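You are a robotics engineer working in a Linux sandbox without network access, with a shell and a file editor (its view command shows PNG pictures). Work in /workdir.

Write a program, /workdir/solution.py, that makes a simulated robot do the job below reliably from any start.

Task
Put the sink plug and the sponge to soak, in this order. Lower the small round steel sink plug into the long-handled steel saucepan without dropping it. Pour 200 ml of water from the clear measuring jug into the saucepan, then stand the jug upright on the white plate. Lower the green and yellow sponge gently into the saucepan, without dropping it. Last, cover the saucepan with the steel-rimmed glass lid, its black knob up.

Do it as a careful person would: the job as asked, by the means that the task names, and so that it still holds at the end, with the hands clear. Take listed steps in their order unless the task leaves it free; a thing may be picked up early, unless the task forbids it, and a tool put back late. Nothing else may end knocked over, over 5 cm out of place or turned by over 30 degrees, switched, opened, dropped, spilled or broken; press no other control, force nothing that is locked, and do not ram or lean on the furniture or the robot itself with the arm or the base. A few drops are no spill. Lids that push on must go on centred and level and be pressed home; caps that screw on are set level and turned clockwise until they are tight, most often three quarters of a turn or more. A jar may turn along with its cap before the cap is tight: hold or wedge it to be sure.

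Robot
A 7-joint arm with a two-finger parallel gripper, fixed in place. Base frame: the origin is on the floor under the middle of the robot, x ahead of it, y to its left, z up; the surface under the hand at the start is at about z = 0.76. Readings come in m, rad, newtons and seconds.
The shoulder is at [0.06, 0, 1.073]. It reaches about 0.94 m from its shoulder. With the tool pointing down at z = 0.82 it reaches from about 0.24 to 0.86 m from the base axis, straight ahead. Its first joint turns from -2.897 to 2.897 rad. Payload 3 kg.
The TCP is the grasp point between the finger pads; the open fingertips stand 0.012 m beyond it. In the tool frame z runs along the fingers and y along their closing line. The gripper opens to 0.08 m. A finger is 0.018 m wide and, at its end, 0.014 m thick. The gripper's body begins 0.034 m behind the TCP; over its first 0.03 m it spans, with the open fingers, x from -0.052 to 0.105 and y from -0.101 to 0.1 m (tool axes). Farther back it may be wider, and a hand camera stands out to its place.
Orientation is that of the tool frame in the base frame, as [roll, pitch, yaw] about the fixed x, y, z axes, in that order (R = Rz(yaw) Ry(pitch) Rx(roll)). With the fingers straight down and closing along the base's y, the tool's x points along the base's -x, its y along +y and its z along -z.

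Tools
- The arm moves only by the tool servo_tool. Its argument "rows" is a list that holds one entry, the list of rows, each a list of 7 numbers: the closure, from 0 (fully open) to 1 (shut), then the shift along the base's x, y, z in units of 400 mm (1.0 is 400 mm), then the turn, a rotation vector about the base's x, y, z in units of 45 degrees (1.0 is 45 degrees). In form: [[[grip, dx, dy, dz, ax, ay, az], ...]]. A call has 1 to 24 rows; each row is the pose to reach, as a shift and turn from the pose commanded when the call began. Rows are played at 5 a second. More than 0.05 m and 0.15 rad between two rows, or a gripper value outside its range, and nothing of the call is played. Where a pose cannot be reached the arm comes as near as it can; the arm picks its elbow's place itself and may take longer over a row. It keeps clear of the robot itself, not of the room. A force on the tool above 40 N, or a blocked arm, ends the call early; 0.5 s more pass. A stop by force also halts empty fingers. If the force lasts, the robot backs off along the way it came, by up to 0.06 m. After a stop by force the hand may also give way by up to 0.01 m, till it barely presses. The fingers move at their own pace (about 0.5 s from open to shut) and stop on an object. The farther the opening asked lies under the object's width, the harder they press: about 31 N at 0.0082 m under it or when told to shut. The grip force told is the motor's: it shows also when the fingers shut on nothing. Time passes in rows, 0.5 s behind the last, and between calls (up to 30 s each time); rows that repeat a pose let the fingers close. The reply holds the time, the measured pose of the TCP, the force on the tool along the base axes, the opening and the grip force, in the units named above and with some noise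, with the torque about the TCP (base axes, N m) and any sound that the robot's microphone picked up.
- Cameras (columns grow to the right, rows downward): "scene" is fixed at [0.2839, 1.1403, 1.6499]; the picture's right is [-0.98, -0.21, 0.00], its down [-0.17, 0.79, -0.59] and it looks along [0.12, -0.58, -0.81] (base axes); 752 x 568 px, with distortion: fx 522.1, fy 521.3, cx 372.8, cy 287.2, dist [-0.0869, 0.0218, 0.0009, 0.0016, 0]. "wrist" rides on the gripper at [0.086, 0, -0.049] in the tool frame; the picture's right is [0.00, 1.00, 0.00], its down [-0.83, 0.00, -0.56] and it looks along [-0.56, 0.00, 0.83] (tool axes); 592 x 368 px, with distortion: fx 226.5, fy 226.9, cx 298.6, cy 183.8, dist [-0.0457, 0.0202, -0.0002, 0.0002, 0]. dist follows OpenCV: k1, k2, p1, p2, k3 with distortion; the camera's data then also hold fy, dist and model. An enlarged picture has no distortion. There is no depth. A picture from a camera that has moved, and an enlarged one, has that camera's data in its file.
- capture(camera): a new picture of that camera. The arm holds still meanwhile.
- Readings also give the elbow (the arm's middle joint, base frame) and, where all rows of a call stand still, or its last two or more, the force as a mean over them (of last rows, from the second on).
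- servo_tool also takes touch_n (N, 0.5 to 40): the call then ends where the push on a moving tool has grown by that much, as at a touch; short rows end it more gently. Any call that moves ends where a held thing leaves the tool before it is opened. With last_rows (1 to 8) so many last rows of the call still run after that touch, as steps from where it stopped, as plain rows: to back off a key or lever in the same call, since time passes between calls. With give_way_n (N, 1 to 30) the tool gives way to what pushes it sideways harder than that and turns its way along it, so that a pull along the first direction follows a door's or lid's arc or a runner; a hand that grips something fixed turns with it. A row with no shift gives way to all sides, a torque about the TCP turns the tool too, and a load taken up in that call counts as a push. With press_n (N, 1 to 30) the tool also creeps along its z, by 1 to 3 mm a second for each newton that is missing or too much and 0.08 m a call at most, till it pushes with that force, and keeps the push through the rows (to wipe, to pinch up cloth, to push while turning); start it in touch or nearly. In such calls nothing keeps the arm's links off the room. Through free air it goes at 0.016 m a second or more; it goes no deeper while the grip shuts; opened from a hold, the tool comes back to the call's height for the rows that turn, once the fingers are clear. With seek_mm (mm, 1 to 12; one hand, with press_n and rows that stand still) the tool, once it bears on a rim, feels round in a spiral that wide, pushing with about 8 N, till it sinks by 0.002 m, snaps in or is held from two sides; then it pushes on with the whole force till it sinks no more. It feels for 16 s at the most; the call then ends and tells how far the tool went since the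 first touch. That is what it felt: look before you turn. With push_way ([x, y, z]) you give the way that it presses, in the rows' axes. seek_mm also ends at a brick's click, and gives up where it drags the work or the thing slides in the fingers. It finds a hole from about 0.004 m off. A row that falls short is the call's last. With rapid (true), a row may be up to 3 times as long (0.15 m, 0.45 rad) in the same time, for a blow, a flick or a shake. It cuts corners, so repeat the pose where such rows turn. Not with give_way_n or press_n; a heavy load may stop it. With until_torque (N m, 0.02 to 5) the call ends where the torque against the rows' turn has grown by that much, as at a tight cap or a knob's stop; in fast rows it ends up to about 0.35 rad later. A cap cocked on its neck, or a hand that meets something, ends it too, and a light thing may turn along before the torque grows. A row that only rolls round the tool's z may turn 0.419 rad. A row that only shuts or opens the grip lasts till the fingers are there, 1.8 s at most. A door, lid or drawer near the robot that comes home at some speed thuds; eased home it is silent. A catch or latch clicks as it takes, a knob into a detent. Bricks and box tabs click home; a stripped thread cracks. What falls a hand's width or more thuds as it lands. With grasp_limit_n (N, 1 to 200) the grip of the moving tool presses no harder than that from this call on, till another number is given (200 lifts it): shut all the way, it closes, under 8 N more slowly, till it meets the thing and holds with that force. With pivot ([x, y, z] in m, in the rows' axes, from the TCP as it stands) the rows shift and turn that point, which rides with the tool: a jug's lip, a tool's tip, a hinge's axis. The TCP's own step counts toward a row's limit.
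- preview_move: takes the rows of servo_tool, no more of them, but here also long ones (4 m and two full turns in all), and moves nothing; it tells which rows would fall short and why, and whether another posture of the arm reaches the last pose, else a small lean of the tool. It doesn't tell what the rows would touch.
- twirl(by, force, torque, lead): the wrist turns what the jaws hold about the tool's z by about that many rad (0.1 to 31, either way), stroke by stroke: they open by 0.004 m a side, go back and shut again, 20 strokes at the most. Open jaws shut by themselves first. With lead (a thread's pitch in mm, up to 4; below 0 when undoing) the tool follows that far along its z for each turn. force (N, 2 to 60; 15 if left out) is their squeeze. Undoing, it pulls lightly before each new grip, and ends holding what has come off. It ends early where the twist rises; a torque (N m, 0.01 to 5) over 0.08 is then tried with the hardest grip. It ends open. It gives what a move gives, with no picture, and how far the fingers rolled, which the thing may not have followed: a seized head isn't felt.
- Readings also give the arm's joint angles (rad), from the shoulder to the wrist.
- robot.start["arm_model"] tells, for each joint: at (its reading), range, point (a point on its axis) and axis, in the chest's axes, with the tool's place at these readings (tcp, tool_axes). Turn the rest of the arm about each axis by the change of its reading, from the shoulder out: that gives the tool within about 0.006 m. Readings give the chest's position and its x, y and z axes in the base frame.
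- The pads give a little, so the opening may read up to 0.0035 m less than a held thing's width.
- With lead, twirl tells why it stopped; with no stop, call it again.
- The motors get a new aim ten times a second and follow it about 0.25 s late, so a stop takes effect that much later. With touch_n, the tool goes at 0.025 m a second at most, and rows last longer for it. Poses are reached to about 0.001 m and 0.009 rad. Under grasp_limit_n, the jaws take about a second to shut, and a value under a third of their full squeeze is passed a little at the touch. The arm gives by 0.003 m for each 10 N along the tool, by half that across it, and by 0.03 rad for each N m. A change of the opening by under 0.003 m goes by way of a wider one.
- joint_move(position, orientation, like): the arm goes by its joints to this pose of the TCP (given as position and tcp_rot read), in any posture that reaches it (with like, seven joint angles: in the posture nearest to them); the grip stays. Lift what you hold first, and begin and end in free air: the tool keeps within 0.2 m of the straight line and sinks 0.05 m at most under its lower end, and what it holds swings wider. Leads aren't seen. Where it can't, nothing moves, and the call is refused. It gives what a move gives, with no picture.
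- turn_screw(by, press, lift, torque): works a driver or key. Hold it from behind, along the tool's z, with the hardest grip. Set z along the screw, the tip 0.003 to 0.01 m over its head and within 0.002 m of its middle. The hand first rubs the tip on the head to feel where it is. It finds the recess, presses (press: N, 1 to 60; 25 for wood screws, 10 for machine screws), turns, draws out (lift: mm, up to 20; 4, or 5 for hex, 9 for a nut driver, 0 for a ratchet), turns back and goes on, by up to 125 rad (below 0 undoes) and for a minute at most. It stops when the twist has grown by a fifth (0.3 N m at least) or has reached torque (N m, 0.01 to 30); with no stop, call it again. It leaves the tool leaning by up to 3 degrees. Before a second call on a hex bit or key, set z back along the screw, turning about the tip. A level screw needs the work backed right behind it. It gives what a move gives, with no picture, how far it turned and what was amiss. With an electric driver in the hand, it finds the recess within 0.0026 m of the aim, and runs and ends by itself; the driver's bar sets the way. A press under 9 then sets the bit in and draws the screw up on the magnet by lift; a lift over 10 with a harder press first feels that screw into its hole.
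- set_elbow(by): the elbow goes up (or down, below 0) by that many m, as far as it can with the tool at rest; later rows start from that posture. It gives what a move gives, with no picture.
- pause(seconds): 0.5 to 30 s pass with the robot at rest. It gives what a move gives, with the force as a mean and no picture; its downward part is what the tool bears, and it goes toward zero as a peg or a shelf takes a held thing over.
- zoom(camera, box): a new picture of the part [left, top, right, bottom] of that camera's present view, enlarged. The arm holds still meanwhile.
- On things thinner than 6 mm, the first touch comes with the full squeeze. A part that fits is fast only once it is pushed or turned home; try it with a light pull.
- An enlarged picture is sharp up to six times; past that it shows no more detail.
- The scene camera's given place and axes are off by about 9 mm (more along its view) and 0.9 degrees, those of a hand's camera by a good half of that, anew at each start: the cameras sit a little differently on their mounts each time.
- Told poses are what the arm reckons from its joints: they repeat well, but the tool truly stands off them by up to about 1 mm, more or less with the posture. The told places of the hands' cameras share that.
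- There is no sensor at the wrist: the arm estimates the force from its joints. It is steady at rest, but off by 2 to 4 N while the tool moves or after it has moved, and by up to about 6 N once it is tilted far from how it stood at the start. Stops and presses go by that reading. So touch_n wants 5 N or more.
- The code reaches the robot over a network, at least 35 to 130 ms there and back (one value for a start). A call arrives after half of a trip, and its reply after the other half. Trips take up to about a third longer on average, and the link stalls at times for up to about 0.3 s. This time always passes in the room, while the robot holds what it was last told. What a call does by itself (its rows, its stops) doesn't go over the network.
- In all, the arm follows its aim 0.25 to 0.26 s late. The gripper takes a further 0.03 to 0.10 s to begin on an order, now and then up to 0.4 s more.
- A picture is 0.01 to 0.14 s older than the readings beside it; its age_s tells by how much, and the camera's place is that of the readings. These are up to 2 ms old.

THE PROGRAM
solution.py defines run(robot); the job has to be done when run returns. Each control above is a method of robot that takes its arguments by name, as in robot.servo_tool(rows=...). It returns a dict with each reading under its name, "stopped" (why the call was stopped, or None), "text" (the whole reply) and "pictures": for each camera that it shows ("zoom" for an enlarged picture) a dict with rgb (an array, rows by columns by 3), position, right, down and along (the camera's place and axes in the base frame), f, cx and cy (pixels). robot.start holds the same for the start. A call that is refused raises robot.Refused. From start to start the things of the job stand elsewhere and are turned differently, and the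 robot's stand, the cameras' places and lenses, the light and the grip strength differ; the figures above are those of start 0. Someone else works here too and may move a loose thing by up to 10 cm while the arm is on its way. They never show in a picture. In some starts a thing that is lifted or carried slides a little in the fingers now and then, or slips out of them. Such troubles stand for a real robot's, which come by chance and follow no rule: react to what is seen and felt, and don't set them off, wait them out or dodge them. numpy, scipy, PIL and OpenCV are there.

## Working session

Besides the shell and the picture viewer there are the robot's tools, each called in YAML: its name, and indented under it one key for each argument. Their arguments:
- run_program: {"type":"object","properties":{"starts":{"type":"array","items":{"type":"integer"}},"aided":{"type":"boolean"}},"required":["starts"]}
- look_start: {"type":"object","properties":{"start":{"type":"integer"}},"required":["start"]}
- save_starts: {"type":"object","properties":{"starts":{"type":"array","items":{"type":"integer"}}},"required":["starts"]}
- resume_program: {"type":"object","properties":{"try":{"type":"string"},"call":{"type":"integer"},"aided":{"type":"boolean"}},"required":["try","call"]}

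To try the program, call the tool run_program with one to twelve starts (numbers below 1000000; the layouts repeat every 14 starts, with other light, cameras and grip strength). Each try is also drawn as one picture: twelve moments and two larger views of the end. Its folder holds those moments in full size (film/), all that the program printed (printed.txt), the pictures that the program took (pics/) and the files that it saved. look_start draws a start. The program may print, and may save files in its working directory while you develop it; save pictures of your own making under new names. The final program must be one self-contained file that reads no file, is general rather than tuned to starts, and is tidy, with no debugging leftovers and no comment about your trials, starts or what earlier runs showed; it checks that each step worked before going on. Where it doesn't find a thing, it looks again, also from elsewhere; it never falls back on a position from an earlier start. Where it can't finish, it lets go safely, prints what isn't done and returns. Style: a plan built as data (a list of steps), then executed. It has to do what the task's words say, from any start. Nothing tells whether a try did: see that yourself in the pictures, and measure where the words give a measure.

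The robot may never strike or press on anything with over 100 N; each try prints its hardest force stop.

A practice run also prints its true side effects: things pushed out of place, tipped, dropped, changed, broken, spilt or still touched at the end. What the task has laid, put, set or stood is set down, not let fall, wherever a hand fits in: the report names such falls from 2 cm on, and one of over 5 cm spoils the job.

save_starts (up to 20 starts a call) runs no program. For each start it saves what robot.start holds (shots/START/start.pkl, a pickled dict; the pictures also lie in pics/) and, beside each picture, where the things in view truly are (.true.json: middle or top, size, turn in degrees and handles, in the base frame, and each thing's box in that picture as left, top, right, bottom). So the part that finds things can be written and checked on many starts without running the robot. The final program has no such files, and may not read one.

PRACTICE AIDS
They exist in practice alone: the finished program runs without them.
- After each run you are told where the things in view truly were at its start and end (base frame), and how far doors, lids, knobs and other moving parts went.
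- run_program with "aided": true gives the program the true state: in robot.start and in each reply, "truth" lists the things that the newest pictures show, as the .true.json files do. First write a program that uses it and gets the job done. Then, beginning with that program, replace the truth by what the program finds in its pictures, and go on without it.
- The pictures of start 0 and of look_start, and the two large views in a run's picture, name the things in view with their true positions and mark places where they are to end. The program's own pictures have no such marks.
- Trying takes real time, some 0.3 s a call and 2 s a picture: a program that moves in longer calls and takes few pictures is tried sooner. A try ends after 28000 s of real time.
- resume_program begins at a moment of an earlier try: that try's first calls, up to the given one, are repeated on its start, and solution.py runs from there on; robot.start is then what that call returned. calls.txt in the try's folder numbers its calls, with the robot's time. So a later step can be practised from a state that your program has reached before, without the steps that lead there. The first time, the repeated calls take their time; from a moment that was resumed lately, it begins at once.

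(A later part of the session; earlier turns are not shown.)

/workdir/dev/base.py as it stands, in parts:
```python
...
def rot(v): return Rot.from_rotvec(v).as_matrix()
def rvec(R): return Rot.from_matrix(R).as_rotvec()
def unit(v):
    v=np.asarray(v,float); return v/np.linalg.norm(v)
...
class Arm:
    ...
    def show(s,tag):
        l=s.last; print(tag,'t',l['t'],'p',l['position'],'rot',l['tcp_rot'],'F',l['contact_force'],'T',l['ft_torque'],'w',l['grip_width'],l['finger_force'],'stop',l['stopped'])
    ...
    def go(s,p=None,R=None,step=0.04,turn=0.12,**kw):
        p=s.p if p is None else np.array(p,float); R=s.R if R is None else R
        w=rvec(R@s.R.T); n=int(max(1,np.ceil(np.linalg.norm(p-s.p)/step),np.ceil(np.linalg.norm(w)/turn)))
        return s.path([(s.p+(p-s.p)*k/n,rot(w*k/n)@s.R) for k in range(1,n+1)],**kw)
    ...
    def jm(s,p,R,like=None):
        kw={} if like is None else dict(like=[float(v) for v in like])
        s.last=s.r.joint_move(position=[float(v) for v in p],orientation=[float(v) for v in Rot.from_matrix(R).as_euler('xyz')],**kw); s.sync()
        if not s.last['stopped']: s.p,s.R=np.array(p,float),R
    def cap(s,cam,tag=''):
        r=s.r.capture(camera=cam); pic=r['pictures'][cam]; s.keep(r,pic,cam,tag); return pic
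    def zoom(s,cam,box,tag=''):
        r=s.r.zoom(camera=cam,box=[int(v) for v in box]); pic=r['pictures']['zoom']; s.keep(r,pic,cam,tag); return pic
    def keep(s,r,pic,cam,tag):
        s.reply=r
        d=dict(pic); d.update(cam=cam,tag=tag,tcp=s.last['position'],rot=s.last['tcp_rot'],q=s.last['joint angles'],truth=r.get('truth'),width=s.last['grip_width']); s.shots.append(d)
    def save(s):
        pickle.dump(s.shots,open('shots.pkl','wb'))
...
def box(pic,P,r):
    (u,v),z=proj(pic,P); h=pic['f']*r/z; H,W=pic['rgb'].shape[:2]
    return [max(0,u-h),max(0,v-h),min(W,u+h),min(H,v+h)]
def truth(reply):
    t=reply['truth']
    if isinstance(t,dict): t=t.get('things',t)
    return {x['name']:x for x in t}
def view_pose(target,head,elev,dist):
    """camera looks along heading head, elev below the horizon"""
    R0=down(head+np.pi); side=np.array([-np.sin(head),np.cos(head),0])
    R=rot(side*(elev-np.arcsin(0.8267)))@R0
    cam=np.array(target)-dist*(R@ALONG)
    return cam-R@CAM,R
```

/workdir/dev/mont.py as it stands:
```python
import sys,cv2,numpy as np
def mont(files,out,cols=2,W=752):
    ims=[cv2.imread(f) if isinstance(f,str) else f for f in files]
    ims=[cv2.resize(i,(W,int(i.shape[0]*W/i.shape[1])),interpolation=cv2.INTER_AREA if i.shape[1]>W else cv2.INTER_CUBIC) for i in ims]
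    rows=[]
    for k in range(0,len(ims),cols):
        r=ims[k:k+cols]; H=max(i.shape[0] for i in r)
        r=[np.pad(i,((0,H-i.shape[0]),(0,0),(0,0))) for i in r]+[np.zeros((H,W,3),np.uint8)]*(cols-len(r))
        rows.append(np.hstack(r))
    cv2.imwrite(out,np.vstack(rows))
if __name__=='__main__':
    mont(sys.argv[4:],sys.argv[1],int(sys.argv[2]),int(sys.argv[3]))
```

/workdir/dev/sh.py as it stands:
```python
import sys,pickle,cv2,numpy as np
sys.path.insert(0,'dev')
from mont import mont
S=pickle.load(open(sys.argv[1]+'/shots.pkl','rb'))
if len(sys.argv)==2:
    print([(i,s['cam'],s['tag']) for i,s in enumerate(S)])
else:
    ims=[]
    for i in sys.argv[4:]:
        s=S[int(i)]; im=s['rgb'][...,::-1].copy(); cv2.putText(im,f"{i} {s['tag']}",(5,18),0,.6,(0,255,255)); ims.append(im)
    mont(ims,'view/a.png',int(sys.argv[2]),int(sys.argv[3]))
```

```bash
cd /workdir; d=$(ls -d runs/* | tail -1); echo $d; sed 's/rot \[[^]]*\]//; s/T \[[^]]*\]//; s/: the force on.*//' $d/printed.txt | tr -d "'" | cut -c1-230 | head -48; python3 dev/sh.py $d
```

```text
runs/004_start0
A t 2.4 p [0.2405, 0.3973, 1.17]  F [-0.2, 0.4, -0.7]  w 0.0 24.2 stop None
B t 5.3 p [0.3019, 0.5054, 1.1702]  F [-1.1, 0.3, 2.4]  w 0.0801 0.0 stop None
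hover t 8.7 p [0.5545, 0.3355, 0.9501]  F [-0.2, -0.7, 1.0]  w 0.0399 0.0 stop None
      {name: plug, centre: [0.554, 0.335, 0.773], yaw: -164.0, tilt: 0, foot_top_z: [0.76, 0.787], handles: [[0.554, 0.335, 0.782]]} [0.483, 0.6, 0.809]
near t 9.9 p [0.5538, 0.3358, 0.831]  F [-0.6, 0.4, 0.3]  w 0.0399 0.0 stop None
      {name: plug, centre: [0.554, 0.335, 0.773], yaw: -164.0, tilt: 0, foot_top_z: [0.76, 0.787], handles: [[0.554, 0.335, 0.782]]} [0.483, 0.6, 0.809]
at t 11.5 p [0.5542, 0.3354, 0.7874]  F [-1.1, 0.7, 2.1]  w 0.0399 0.0 stop None
      {name: plug, centre: [0.554, 0.335, 0.773], yaw: -164.0, tilt: 0, foot_top_z: [0.76, 0.787], handles: [[0.554, 0.335, 0.782]]} [0.483, 0.6, 0.809]
shut t 12.9 p [0.5543, 0.3352, 0.7873]  F [-1.0, 1.2, 1.0]  w 0.0197 31.2 stop None
lift t 14.3 p [0.5542, 0.3349, 0.9359]  F [1.5, 1.5, 0.2]  w 0.0197 31.0 stop None
      {name: plug, centre: [0.554, 0.334, 0.922], yaw: -163.0, tilt: 0, foot_top_z: [0.909, 0.936], handles: [[0.554, 0.335, 0.931]]} [0.483, 0.6, 0.809]
over t 16.7 p [0.366, 0.6156, 0.9225]  F [0.0, -0.5, 1.6]  w 0.0197 31.5 stop None
      {name: plug, centre: [0.362, 0.616, 0.909], yaw: -162.0, tilt: 16, foot_top_z: [0.883, 0.935], handles: [[0.364, 0.616, 0.918]]} [0.483, 0.6, 0.809]
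in t 19.1 p [0.3649, 0.6158, 0.8476]  F [0.2, 0.4, 0.0]  w 0.0197 30.8 stop None
down t 23.4 p [0.3661, 0.6157, 0.8052]  F [0.2, -1.1, 1.6]  w 0.0197 30.9 stop stopped in row 19
      {name: plug, centre: [0.362, 0.616, 0.792], yaw: -162.0, tilt: 16, foot_top_z: [0.766, 0.818], handles: [[0.364, 0.616, 0.801]]} [0.483, 0.6, 0.809]
open t 24.9 p [0.3652, 0.6153, 0.8053]  F [-0.4, -1.2, 2.2]  w 0.0308 0.0 stop None
      {name: plug, centre: [0.359, 0.617, 0.778], yaw: -163.0, tilt: 0, foot_top_z: [0.765, 0.792], handles: [[0.359, 0.617, 0.787]]} [0.483, 0.6, 0.809]
out t 27.1 p [0.3654, 0.6159, 0.936]  F [0.0, 0.5, 2.3]  w 0.0308 0.0 stop None
      {name: plug, centre: [0.359, 0.617, 0.778], yaw: -163.0, tilt: 0, foot_top_z: [0.765, 0.792], handles: [[0.359, 0.617, 0.787]]} [0.483, 0.6, 0.809]
juglift t 38.3 p [0.1429, 0.4826, 0.9318]  F [0.5, 0.3, -2.0]  w 0.0 24.1 stop None
      {name: measuring jug, centre: [0.173, 0.431, 0.832], yaw: 123.0, tilt: 0, foot_top_z: [0.76, 0.905], handles: [[0.13, 0.499, 0.84]]} [0.483, 0.6, 0.809]
lim24 t 40.5 p [0.1431, 0.4826, 0.9317]  F [1.2, 0.2, -2.6]  w 0.0 24.2 stop None
      {name: measuring jug, centre: [0.173, 0.431, 0.832], yaw: 123.0, tilt: 0, foot_top_z: [0.76, 0.905], handles: [[0.13, 0.499, 0.84]]} [0.483, 0.6, 0.809]
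lim18 t 42.8 p [0.1431, 0.4826, 0.9317]  F [1.2, 0.5, -2.4]  w 0.0 24.4 stop None
      {name: measuring jug, centre: [0.173, 0.431, 0.832], yaw: 123.0, tilt: 0, foot_top_z: [0.76, 0.905], handles: [[0.13, 0.499, 0.84]]} [0.483, 0.6, 0.809]
lim13 t 45.0 p [0.1431, 0.4826, 0.9317]  F [1.2, 0.5, -2.1]  w 0.0 24.3 stop None
      {name: measuring jug, centre: [0.173, 0.431, 0.832], yaw: 123.0, tilt: 0, foot_top_z: [0.76, 0.905], handles: [[0.13, 0.499, 0.84]]} [0.483, 0.6, 0.809]
near t 53.8 p [0.4432, 0.3728, 0.8314]  F [-0.9, 0.4, 2.3]  w 0.0801 0.0 stop None
      {name: sponge, centre: [0.443, 0.371, 0.776], corners: [[0.477, 0.413, 0.763], [0.391, 0.386, 0.789], [0.409, 0.329, 0.763], [0.495, 0.356, 0.763]], top_z: 0.792} [0.483, 0.6, 0.809]
at t 55.8 p [0.4425, 0.3736, 0.7723]  F [-1.1, -1.8, 20.2]  w 0.0796 0.2 stop None
      {name: sponge, centre: [0.443, 0.371, 0.776], corners: [[0.477, 0.413, 0.763], [0.391, 0.386, 0.789], [0.409, 0.329, 0.763], [0.495, 0.356, 0.763]], top_z: 0.792} [0.483, 0.6, 0.809]
58 t 56.7 p [0.4435, 0.374, 0.7725]  F [0.2, -0.6, 1.3]  w 0.0585 3.0 stop stopped in row 1
52 t 58.0 p [0.4435, 0.3741, 0.7725]  F [0.3, -1.4, 0.8]  w 0.0554 4.1 stop stopped in row 2: the held thing left the tool; the commanded pose is now the measured one
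      {name: sponge, centre: [0.443, 0.374, 0.777], corners: [[0.476, 0.416, 0.79], [0.392, 0.389, 0.79], [0.41, 0.332, 0.79], [0.495, 0.358, 0.79]], top_z: 0.793} [0.483, 0.6, 0.809]
lift t 60.3 p [0.4434, 0.3735, 0.912]  F [0.2, -0.4, -1.0]  w 0.0525 3.4 stop None
      {name: sponge, centre: [0.443, 0.373, 0.917], corners: [[0.476, 0.416, 0.93], [0.391, 0.389, 0.93], [0.41, 0.331, 0.93], [0.494, 0.357, 0.93]], top_z: 0.934} [0.483, 0.6, 0.809]
over t 62.2 p [0.4375, 0.4557, 0.9157]  F [-0.4, 0.7, 0.5]  w 0.0525 3.7 stop None
      {name: sponge, centre: [0.437, 0.456, 0.921], corners: [[0.454, 0.507, 0.931], [0.382, 0.455, 0.931], [0.419, 0.405, 0.91], [0.491, 0.457, 0.91]], top_z: 0.938} [0.483, 0.6, 0.809]
in t 64.0 p [0.4393, 0.4547, 0.846]  F [0.7, 1.1, -1.1]  w 0.0525 3.8 stop None
down t 66.7 p [0.4382, 0.4558, 0.8252]  F [-0.9, 1.0, 0.6]  w 0.0525 3.8 stop stopped in row 11
      {name: sponge, centre: [0.438, 0.456, 0.83], corners: [[0.455, 0.507, 0.84], [0.383, 0.455, 0.841], [0.419, 0.405, 0.82], [0.492, 0.457, 0.819]], top_z: 0.848} [0.483, 0.6, 0.809]
open t 68.4 p [0.4382, 0.4558, 0.8252]  F [-0.4, 1.8, 0.0]  w 0.0656 0.1 stop None
      {name: sponge, centre: [0.444, 0.452, 0.776], corners: [[0.458, 0.504, 0.789], [0.39, 0.446, 0.789], [0.43, 0.4, 0.789], [0.497, 0.459, 0.789]], top_z: 0.792} [0.483, 0.6, 0.809]
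out t 70.9 p [0.4378, 0.4558, 0.9546]  F [-0.1, 0.8, -0.5]  w 0.0656 0.1 stop None
      {name: sponge, centre: [0.444, 0.452, 0.776], corners: [[0.458, 0.504, 0.789], [0.39, 0.446, 0.789], [0.43, 0.4, 0.789], [0.497, 0.459, 0.789]], top_z: 0.792} [0.483, 0.6, 0.809]
hover t 73.3 p [0.753, 0.3657, 0.9493]  F [1.5, 0.3, -0.7]  w 0.0796 0.1 stop None
      {name: saucepan lid, centre: [0.753, 0.366, 0.789], yaw: -99.0, tilt: 0, foot_top_z: [0.76, 0.818], handles: [[0.753, 0.366, 0.812]]} [0.483, 0.6, 0.809]
[(0, 'scene', 'start'), (1, 'wrist', 'start'), (2, 'wrist', 'A'), (3, 'wrist', 'Az'), (4, 'wrist', 'B'), (5, 'wrist', 'Bz'), (6, 'wrist', 'Bjug'), (7, 'wrist', 'hover'), (8, 'wrist', 'near'), (9, 'wrist', 'at'), (10, 'wrist', 'lift'), (11, 'wrist', 'over'), (12, 'scene', 'down'), (13, 'wrist', 'down'), (14, 'wrist', 'open'), (15, 'wrist', 'out'), (16, 'wrist', 'juglift'), (17, 'wrist', 'lim24'), (18, 'wrist', 'lim18'), (19, 'wrist', 'lim13'), (20, 'wrist', 'near'), (21, 'wrist', 'at'), (22, 'wrist', '52'), (23, 'scene', 'lift'), (24, 'wrist', 'lift'), (25, 'wrist', 'over'), (26, 'scene', 'down'), (27, 'wrist', 'down'), (28, 'wrist', 'open'), (29, 'wrist', 'out'), (30, 'wrist', 'hover'), (31, 'wrist', 'near'), (32, 'wrist', 'lift'), (33, 'wrist', 'over'), (34, 'wrist', 'down'), (35, 'scene', 'end'), (36, 'wrist', 'end')]
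```

```bash
cd /workdir; sed -n 26,44p runs/004_start0/calls.txt | tr '\n' ';'; python3 -c "
import pickle
S=pickle.load(open('runs/004_start0/shots.pkl','rb'))
for i in (15,16,20,21,24,25,29,30,32,33): print(i,S[i]['tag'],S[i]['tcp'],S[i]['rot'],S[i]['q'])
"; grep "^58 " runs/004_start0/printed.txt; rm -f view/a.png; python3 dev/sh.py runs/004_start0 3 500 2 4 6 8 10 11 12 13 15 20 24 33
```

```text
26 27.1 s servo_tool;27 27.2 s capture;28 28.4 s servo_tool;29 33.5 s servo_tool;30 35.2 s servo_tool;31 36.6 s servo_tool;32 38.3 s servo_tool;33 38.4 s capture;34 40.5 s servo_tool;35 40.6 s capture;36 42.8 s servo_tool;37 42.8 s capture;38 45.0 s servo_tool;39 45.1 s capture;40 46.8 s servo_tool;41 48.6 s servo_tool;42 49.8 s servo_tool;43 52.4 s servo_tool;44 53.8 s servo_tool;15 out [0.3654, 0.6159, 0.936] [2.863, -0.049, -1.984] [1.014, 0.609, 0.042, 1.539, 0.281, 1.089, -0.244]
16 juglift [0.1429, 0.4826, 0.9318] [-3.112, 0.487, 2.447] [2.702, 0.538, -1.234, 2.189, 0.131, 1.073, 2.059]
20 near [0.4432, 0.3728, 0.8314] [-3.137, -0.005, -2.838] [2.796, -0.813, -2.035, 2.189, -1.049, 0.852, 1.147]
21 at [0.4425, 0.3736, 0.7723] [3.142, 0.0, -2.836] [2.78, -1.075, -2.042, 2.131, -1.333, 0.939, 1.267]
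24 lift [0.4434, 0.3735, 0.912] [3.142, 0.0, -2.838] [2.594, -0.911, -1.724, 2.183, -1.065, 1.101, 1.155]
25 over [0.4375, 0.4557, 0.9157] [-3.061, -0.002, -2.519] [2.859, -1.374, -1.56, 1.929, -1.424, 1.581, 1.019]
29 out [0.4378, 0.4558, 0.9546] [-3.065, -0.002, -2.518] [2.857, -1.34, -1.499, 1.909, -1.37, 1.627, 1.007]
30 hover [0.753, 0.3657, 0.9493] [3.133, 0.26, -2.655] [2.85, -1.457, -1.573, 1.285, -1.581, 1.37, 0.517]
32 lift [0.7527, 0.3662, 0.9592] [3.135, 0.262, -2.655] [2.852, -1.405, -1.611, 1.283, -1.522, 1.346, 0.517]
33 over [0.5759, 0.4815, 0.9561] [-3.142, 0.263, -2.332] [2.859, -1.349, -1.6, 1.684, -1.503, 1.297, 0.607]
58 t 56.7 p [0.4435, 0.374, 0.7725] rot [3.14, -0.002, -2.838] F [0.2, -0.6, 1.3] T [-0.02, -0.08, -0.13] w 0.0585 3.0 stop stopped in row 1: the force on the tool passed its limit at 40 N (the readings are from after the stop); the commanded pose is now the measured one
```

View /workdir/view/a.png

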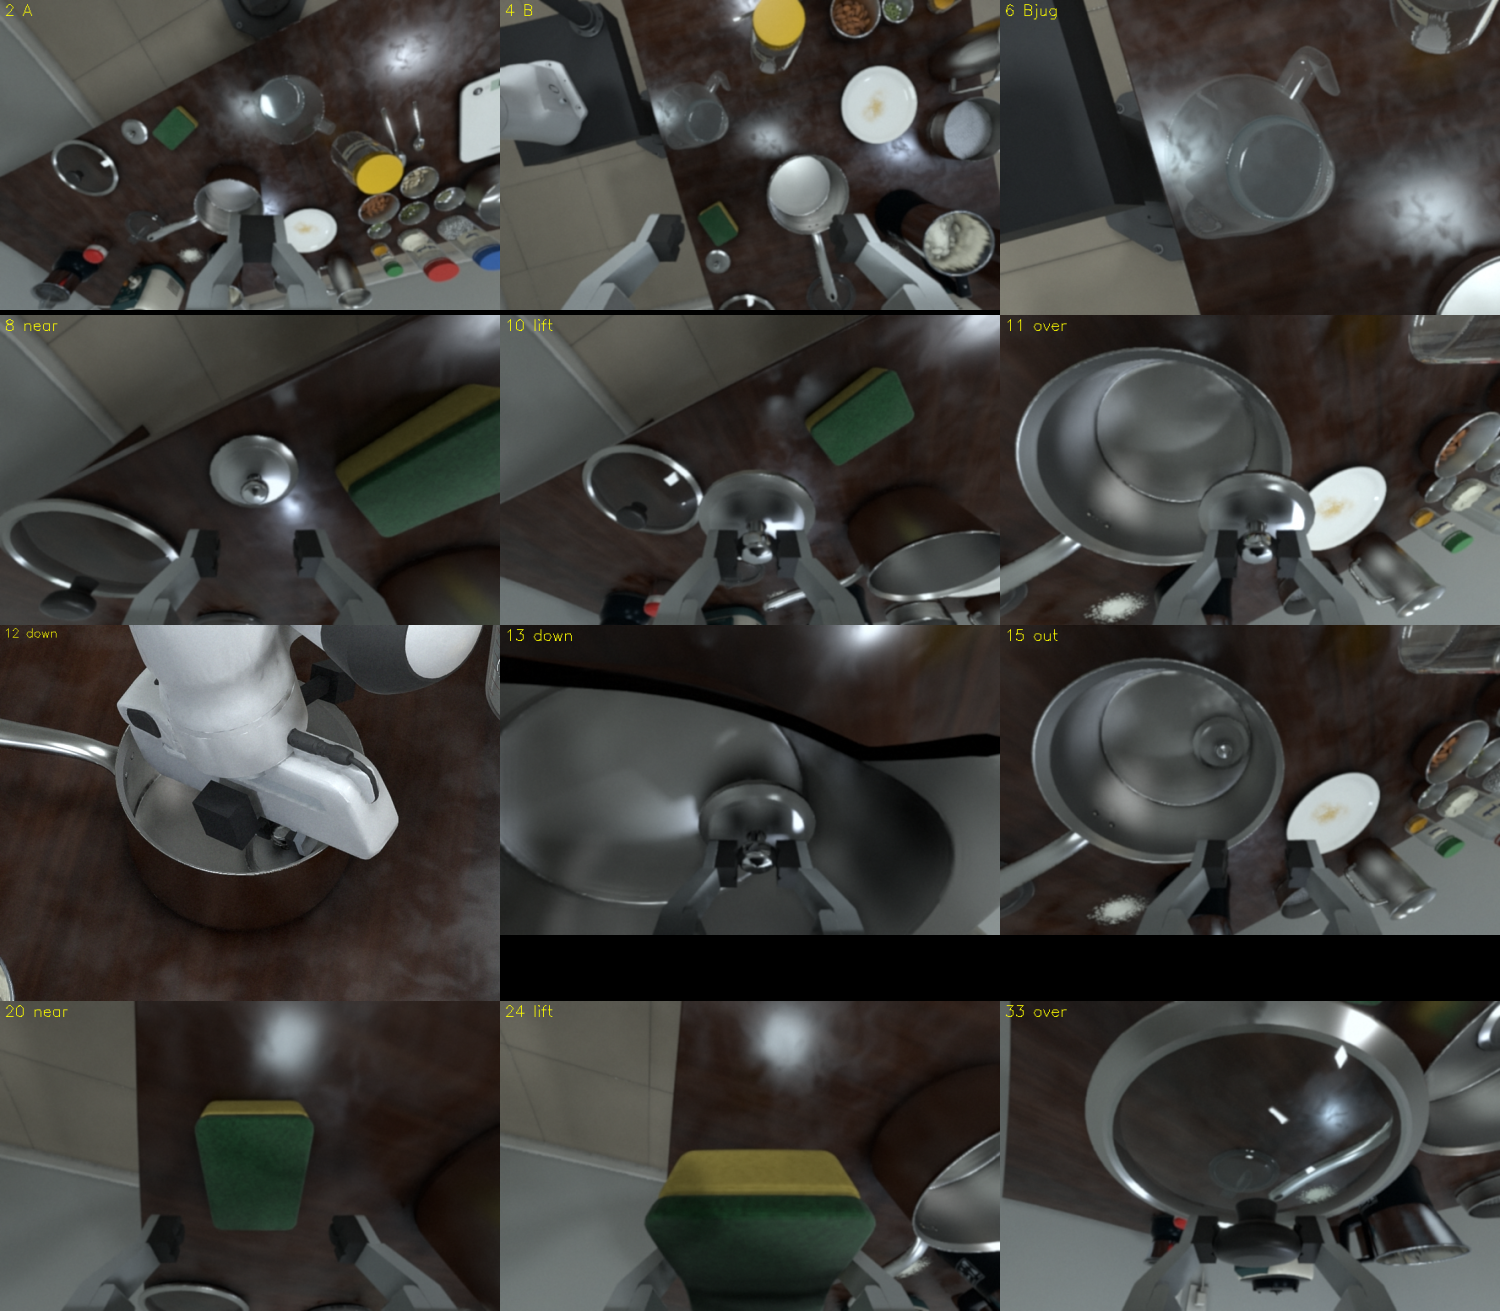

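```bash
cd /workdir; cat > dev/kin.py <<'EOF'
class Chain:
    def __init__(s,start):
        m=start['arm_model']; chest=np.array(start['chest position'])
        s.at=np.array(m['at']); s.low,s.high=np.array(m['range']).T
        s.points=np.array(m['point'])+chest; s.axes=np.array([unit(a) for a in m['axis']]); s.tcp=np.array(m['tcp'])+chest
        s.tool=Rot.from_matrix(np.array(m['tool_axes']).T).as_matrix()
        s.K=np.array([np.cross(np.eye(3),a) for a in s.axes])
    def forward(s,q):
        n=len(q); R=np.tile(np.eye(3),(n,1,1)); t=np.zeros((n,3)); P=[];A=[]
        for j in range(7):
            P.append(R@s.points[j]+t); A.append(R@s.axes[j]); d=(q[:,j]-s.at[j])[:,None,None]; K=s.K[j]
            R=R@(np.eye(3)+np.sin(d)*K+(1-np.cos(d))*(K@K)); t=P[-1]-R@s.points[j]
        return R@s.tcp+t,R@s.tool,np.stack(P,1),np.stack(A,1)
    def solve(s,p,R,rel):
        p=np.atleast_2d(p); R=np.reshape(R,(-1,3,3)); n=len(p)
        q=np.tile([0,0.3,0,1.8,0,1.0,0],(n,1)); q[:,0]=np.arctan2(p[:,1],p[:,0]-0.06); q[:,6]=-np.asarray(rel)
        W=np.array([1,1,0.0,1,1,1,1.])
        for _ in range(25):
            a,B,P,A=s.forward(q); e=np.c_[p-a,0.3*rvec(R@B.transpose(0,2,1))]
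            J=np.concatenate([np.cross(A,a[:,None]-P),0.3*A],2).transpose(0,2,1)*W
            dq=(J.transpose(0,2,1)@np.linalg.solve(J@J.transpose(0,2,1)+1e-4*np.eye(6),e[...,None]))[...,0]*W
            q=np.clip(q+dq/np.maximum(1,abs(dq).max(1)/0.4)[:,None],s.low,s.high)
        return q,np.linalg.norm(e,axis=1)
EOF
cat > dev/e4.py <<'EOF'
def Rz(a): return rot([0,0,a])
D=np.radians
def run(robot):
    a=Arm(robot); ch=Chain(robot.start)
    T=truth(robot.start); sc=robot.start['pictures']['scene']
    try:
        s=T['saucepan']; pan=np.array(s['centre'])-Rz(np.radians(s['yaw']))@[0.083,0,0]; pan[2]=0.8525
        j=T['measuring jug']; jR=Rz(np.radians(j['yaw'])); jp=np.array(j['centre'])-jR@[0.0153,0,0]; jp[2]=0.76
        for c in ('scene','wrist'): a.keep(robot.start,robot.start['pictures'][c],c,'start')
        b=np.arctan2(pan[1],pan[0]-0.06); out=np.array([np.cos(b),np.sin(b),0])
        p,R=view_pose(pan+0.03*out,b,D(62),0.47); q,e=ch.solve(p,R,0); a.jm(p,R,q[0]); a.show('A'); print(q.round(2),a.last['joint angles'],a.last['text'].split('\n')[-1]); w=a.cap('wrist','A'); a.zoom('wrist',[120,10,476,232],'Az')
        p,R=view_pose(pan-0.05*out,b+D(90),D(72),0.47); q,e=ch.solve(p,R,D(90)); a.jm(p,R,q[0]); a.show('B'); print(q.round(2),a.last['joint angles']); w=a.cap('wrist','B'); a.zoom('wrist',[120,10,476,232],'Bz')
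        a.cap('scene','B'); j=truth(a.reply).get('measuring jug',j); jR=Rz(np.radians(j['yaw'])); jp=np.array(j['centre'])-jR@[0.0153,0,0]; jp[2]=0.76
        a.zoom('scene',box(sc,jp+[0,0,.07],0.13),'jug')
        bj=np.arctan2(jp[1],jp[0]-0.06); a.grip=1
        p,R=view_pose(jp+[0,0,.1],bj+D(100),D(70),0.30); p=p+0.05*np.array([np.cos(bj+D(100)),np.sin(bj+D(100)),0]); a.go(p,R); a.show('C'); w=a.cap('wrist','C'); a.zoom('wrist',box(w,jp+[0,0,.1],0.12),'Cz')
    finally:
        a.save()
EOF
cat dev/base.py dev/kin.py dev/e4.py > solution.py; python3 -c "
import json
exec(open('solution.py').read())
for i in range(14):
    st=pickle.load(open(f'shots/{i}/start.pkl','rb')); ch=Chain(st); T={t['name']:t for t in json.load(open(f'shots/{i}/pics/000_scene.true.json'))['things']}
    s=T['saucepan']; pan=np.array(s['centre'])-Rz(np.radians(s['yaw']))@[0.083,0,0]; pan[2]=0.8525
    b=np.arctan2(pan[1],pan[0]-0.06); out=np.array([np.cos(b),np.sin(b),0])
    p,R=view_pose(pan+0.03*out,b,D(62),0.47); q,e=ch.solve(p,R,0); p2,R=view_pose(pan-0.05*out,b+D(90),D(72),0.47); q2,e2=ch.solve(p2,R,D(90)); print(i,p.round(2),e.round(4),p2.round(2),q2.round(2),e2.round(4))
"
```

```text
0 [0.35 0.5  1.21] [0.] [0.44 0.52 1.23] [[ 1.02  0.28  0.    1.32 -0.28  1.54 -1.59]] [0.]
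1 [0.3  0.55 1.21] [0.] [0.4  0.57 1.23] [[ 1.12  0.37  0.    1.18 -0.28  1.58 -1.6 ]] [0.]
2 [0.39 0.46 1.21] [0.] [0.48 0.47 1.23] [[ 0.92  0.22  0.    1.4  -0.28  1.51 -1.59]] [0.]
3 [0.35 0.55 1.21] [0.] [0.44 0.57 1.23] [[ 1.06  0.48  0.    1.02 -0.28  1.64 -1.62]] [0.]
4 [0.34 0.46 1.21] [0.] [0.44 0.47 1.23] [[ 0.98  0.12  0.    1.54 -0.28  1.48 -1.58]] [0.]
5 [0.6  0.12 1.21] [0.] [0.67 0.06 1.23] [[ 0.18  0.18  0.    1.46 -0.28  1.5  -1.58]] [0.]
6 [0.35 0.5  1.21] [0.] [0.44 0.52 1.23] [[ 1.02  0.28  0.    1.32 -0.28  1.54 -1.59]] [0.]
7 [0.34 0.46 1.21] [0.] [0.44 0.47 1.23] [[ 0.98  0.12  0.    1.54 -0.28  1.48 -1.58]] [0.]
8 [ 0.51 -0.29  1.21] [0.] [ 0.52 -0.39  1.23] [[-0.61  0.11  0.    1.55 -0.28  1.48 -1.58]] [0.]
9 [0.63 0.09 1.21] [0.] [0.7  0.02 1.23] [[ 0.12  0.28  0.    1.32 -0.28  1.54 -1.59]] [0.]
10 [0.57 0.15 1.21] [0.] [0.65 0.09 1.23] [[ 0.25  0.09  0.    1.58 -0.28  1.47 -1.58]] [0.]
11 [0.34 0.46 1.21] [0.] [0.44 0.47 1.23] [[ 0.98  0.12  0.    1.54 -0.28  1.48 -1.58]] [0.]
12 [0.3  0.55 1.21] [0.] [0.4  0.57 1.23] [[ 1.12  0.37  0.    1.18 -0.28  1.58 -1.6 ]] [0.]
13 [0.39 0.51 1.21] [0.] [0.49 0.52 1.23] [[ 0.97  0.39  0.    1.16 -0.28  1.59 -1.6 ]] [0.]
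```

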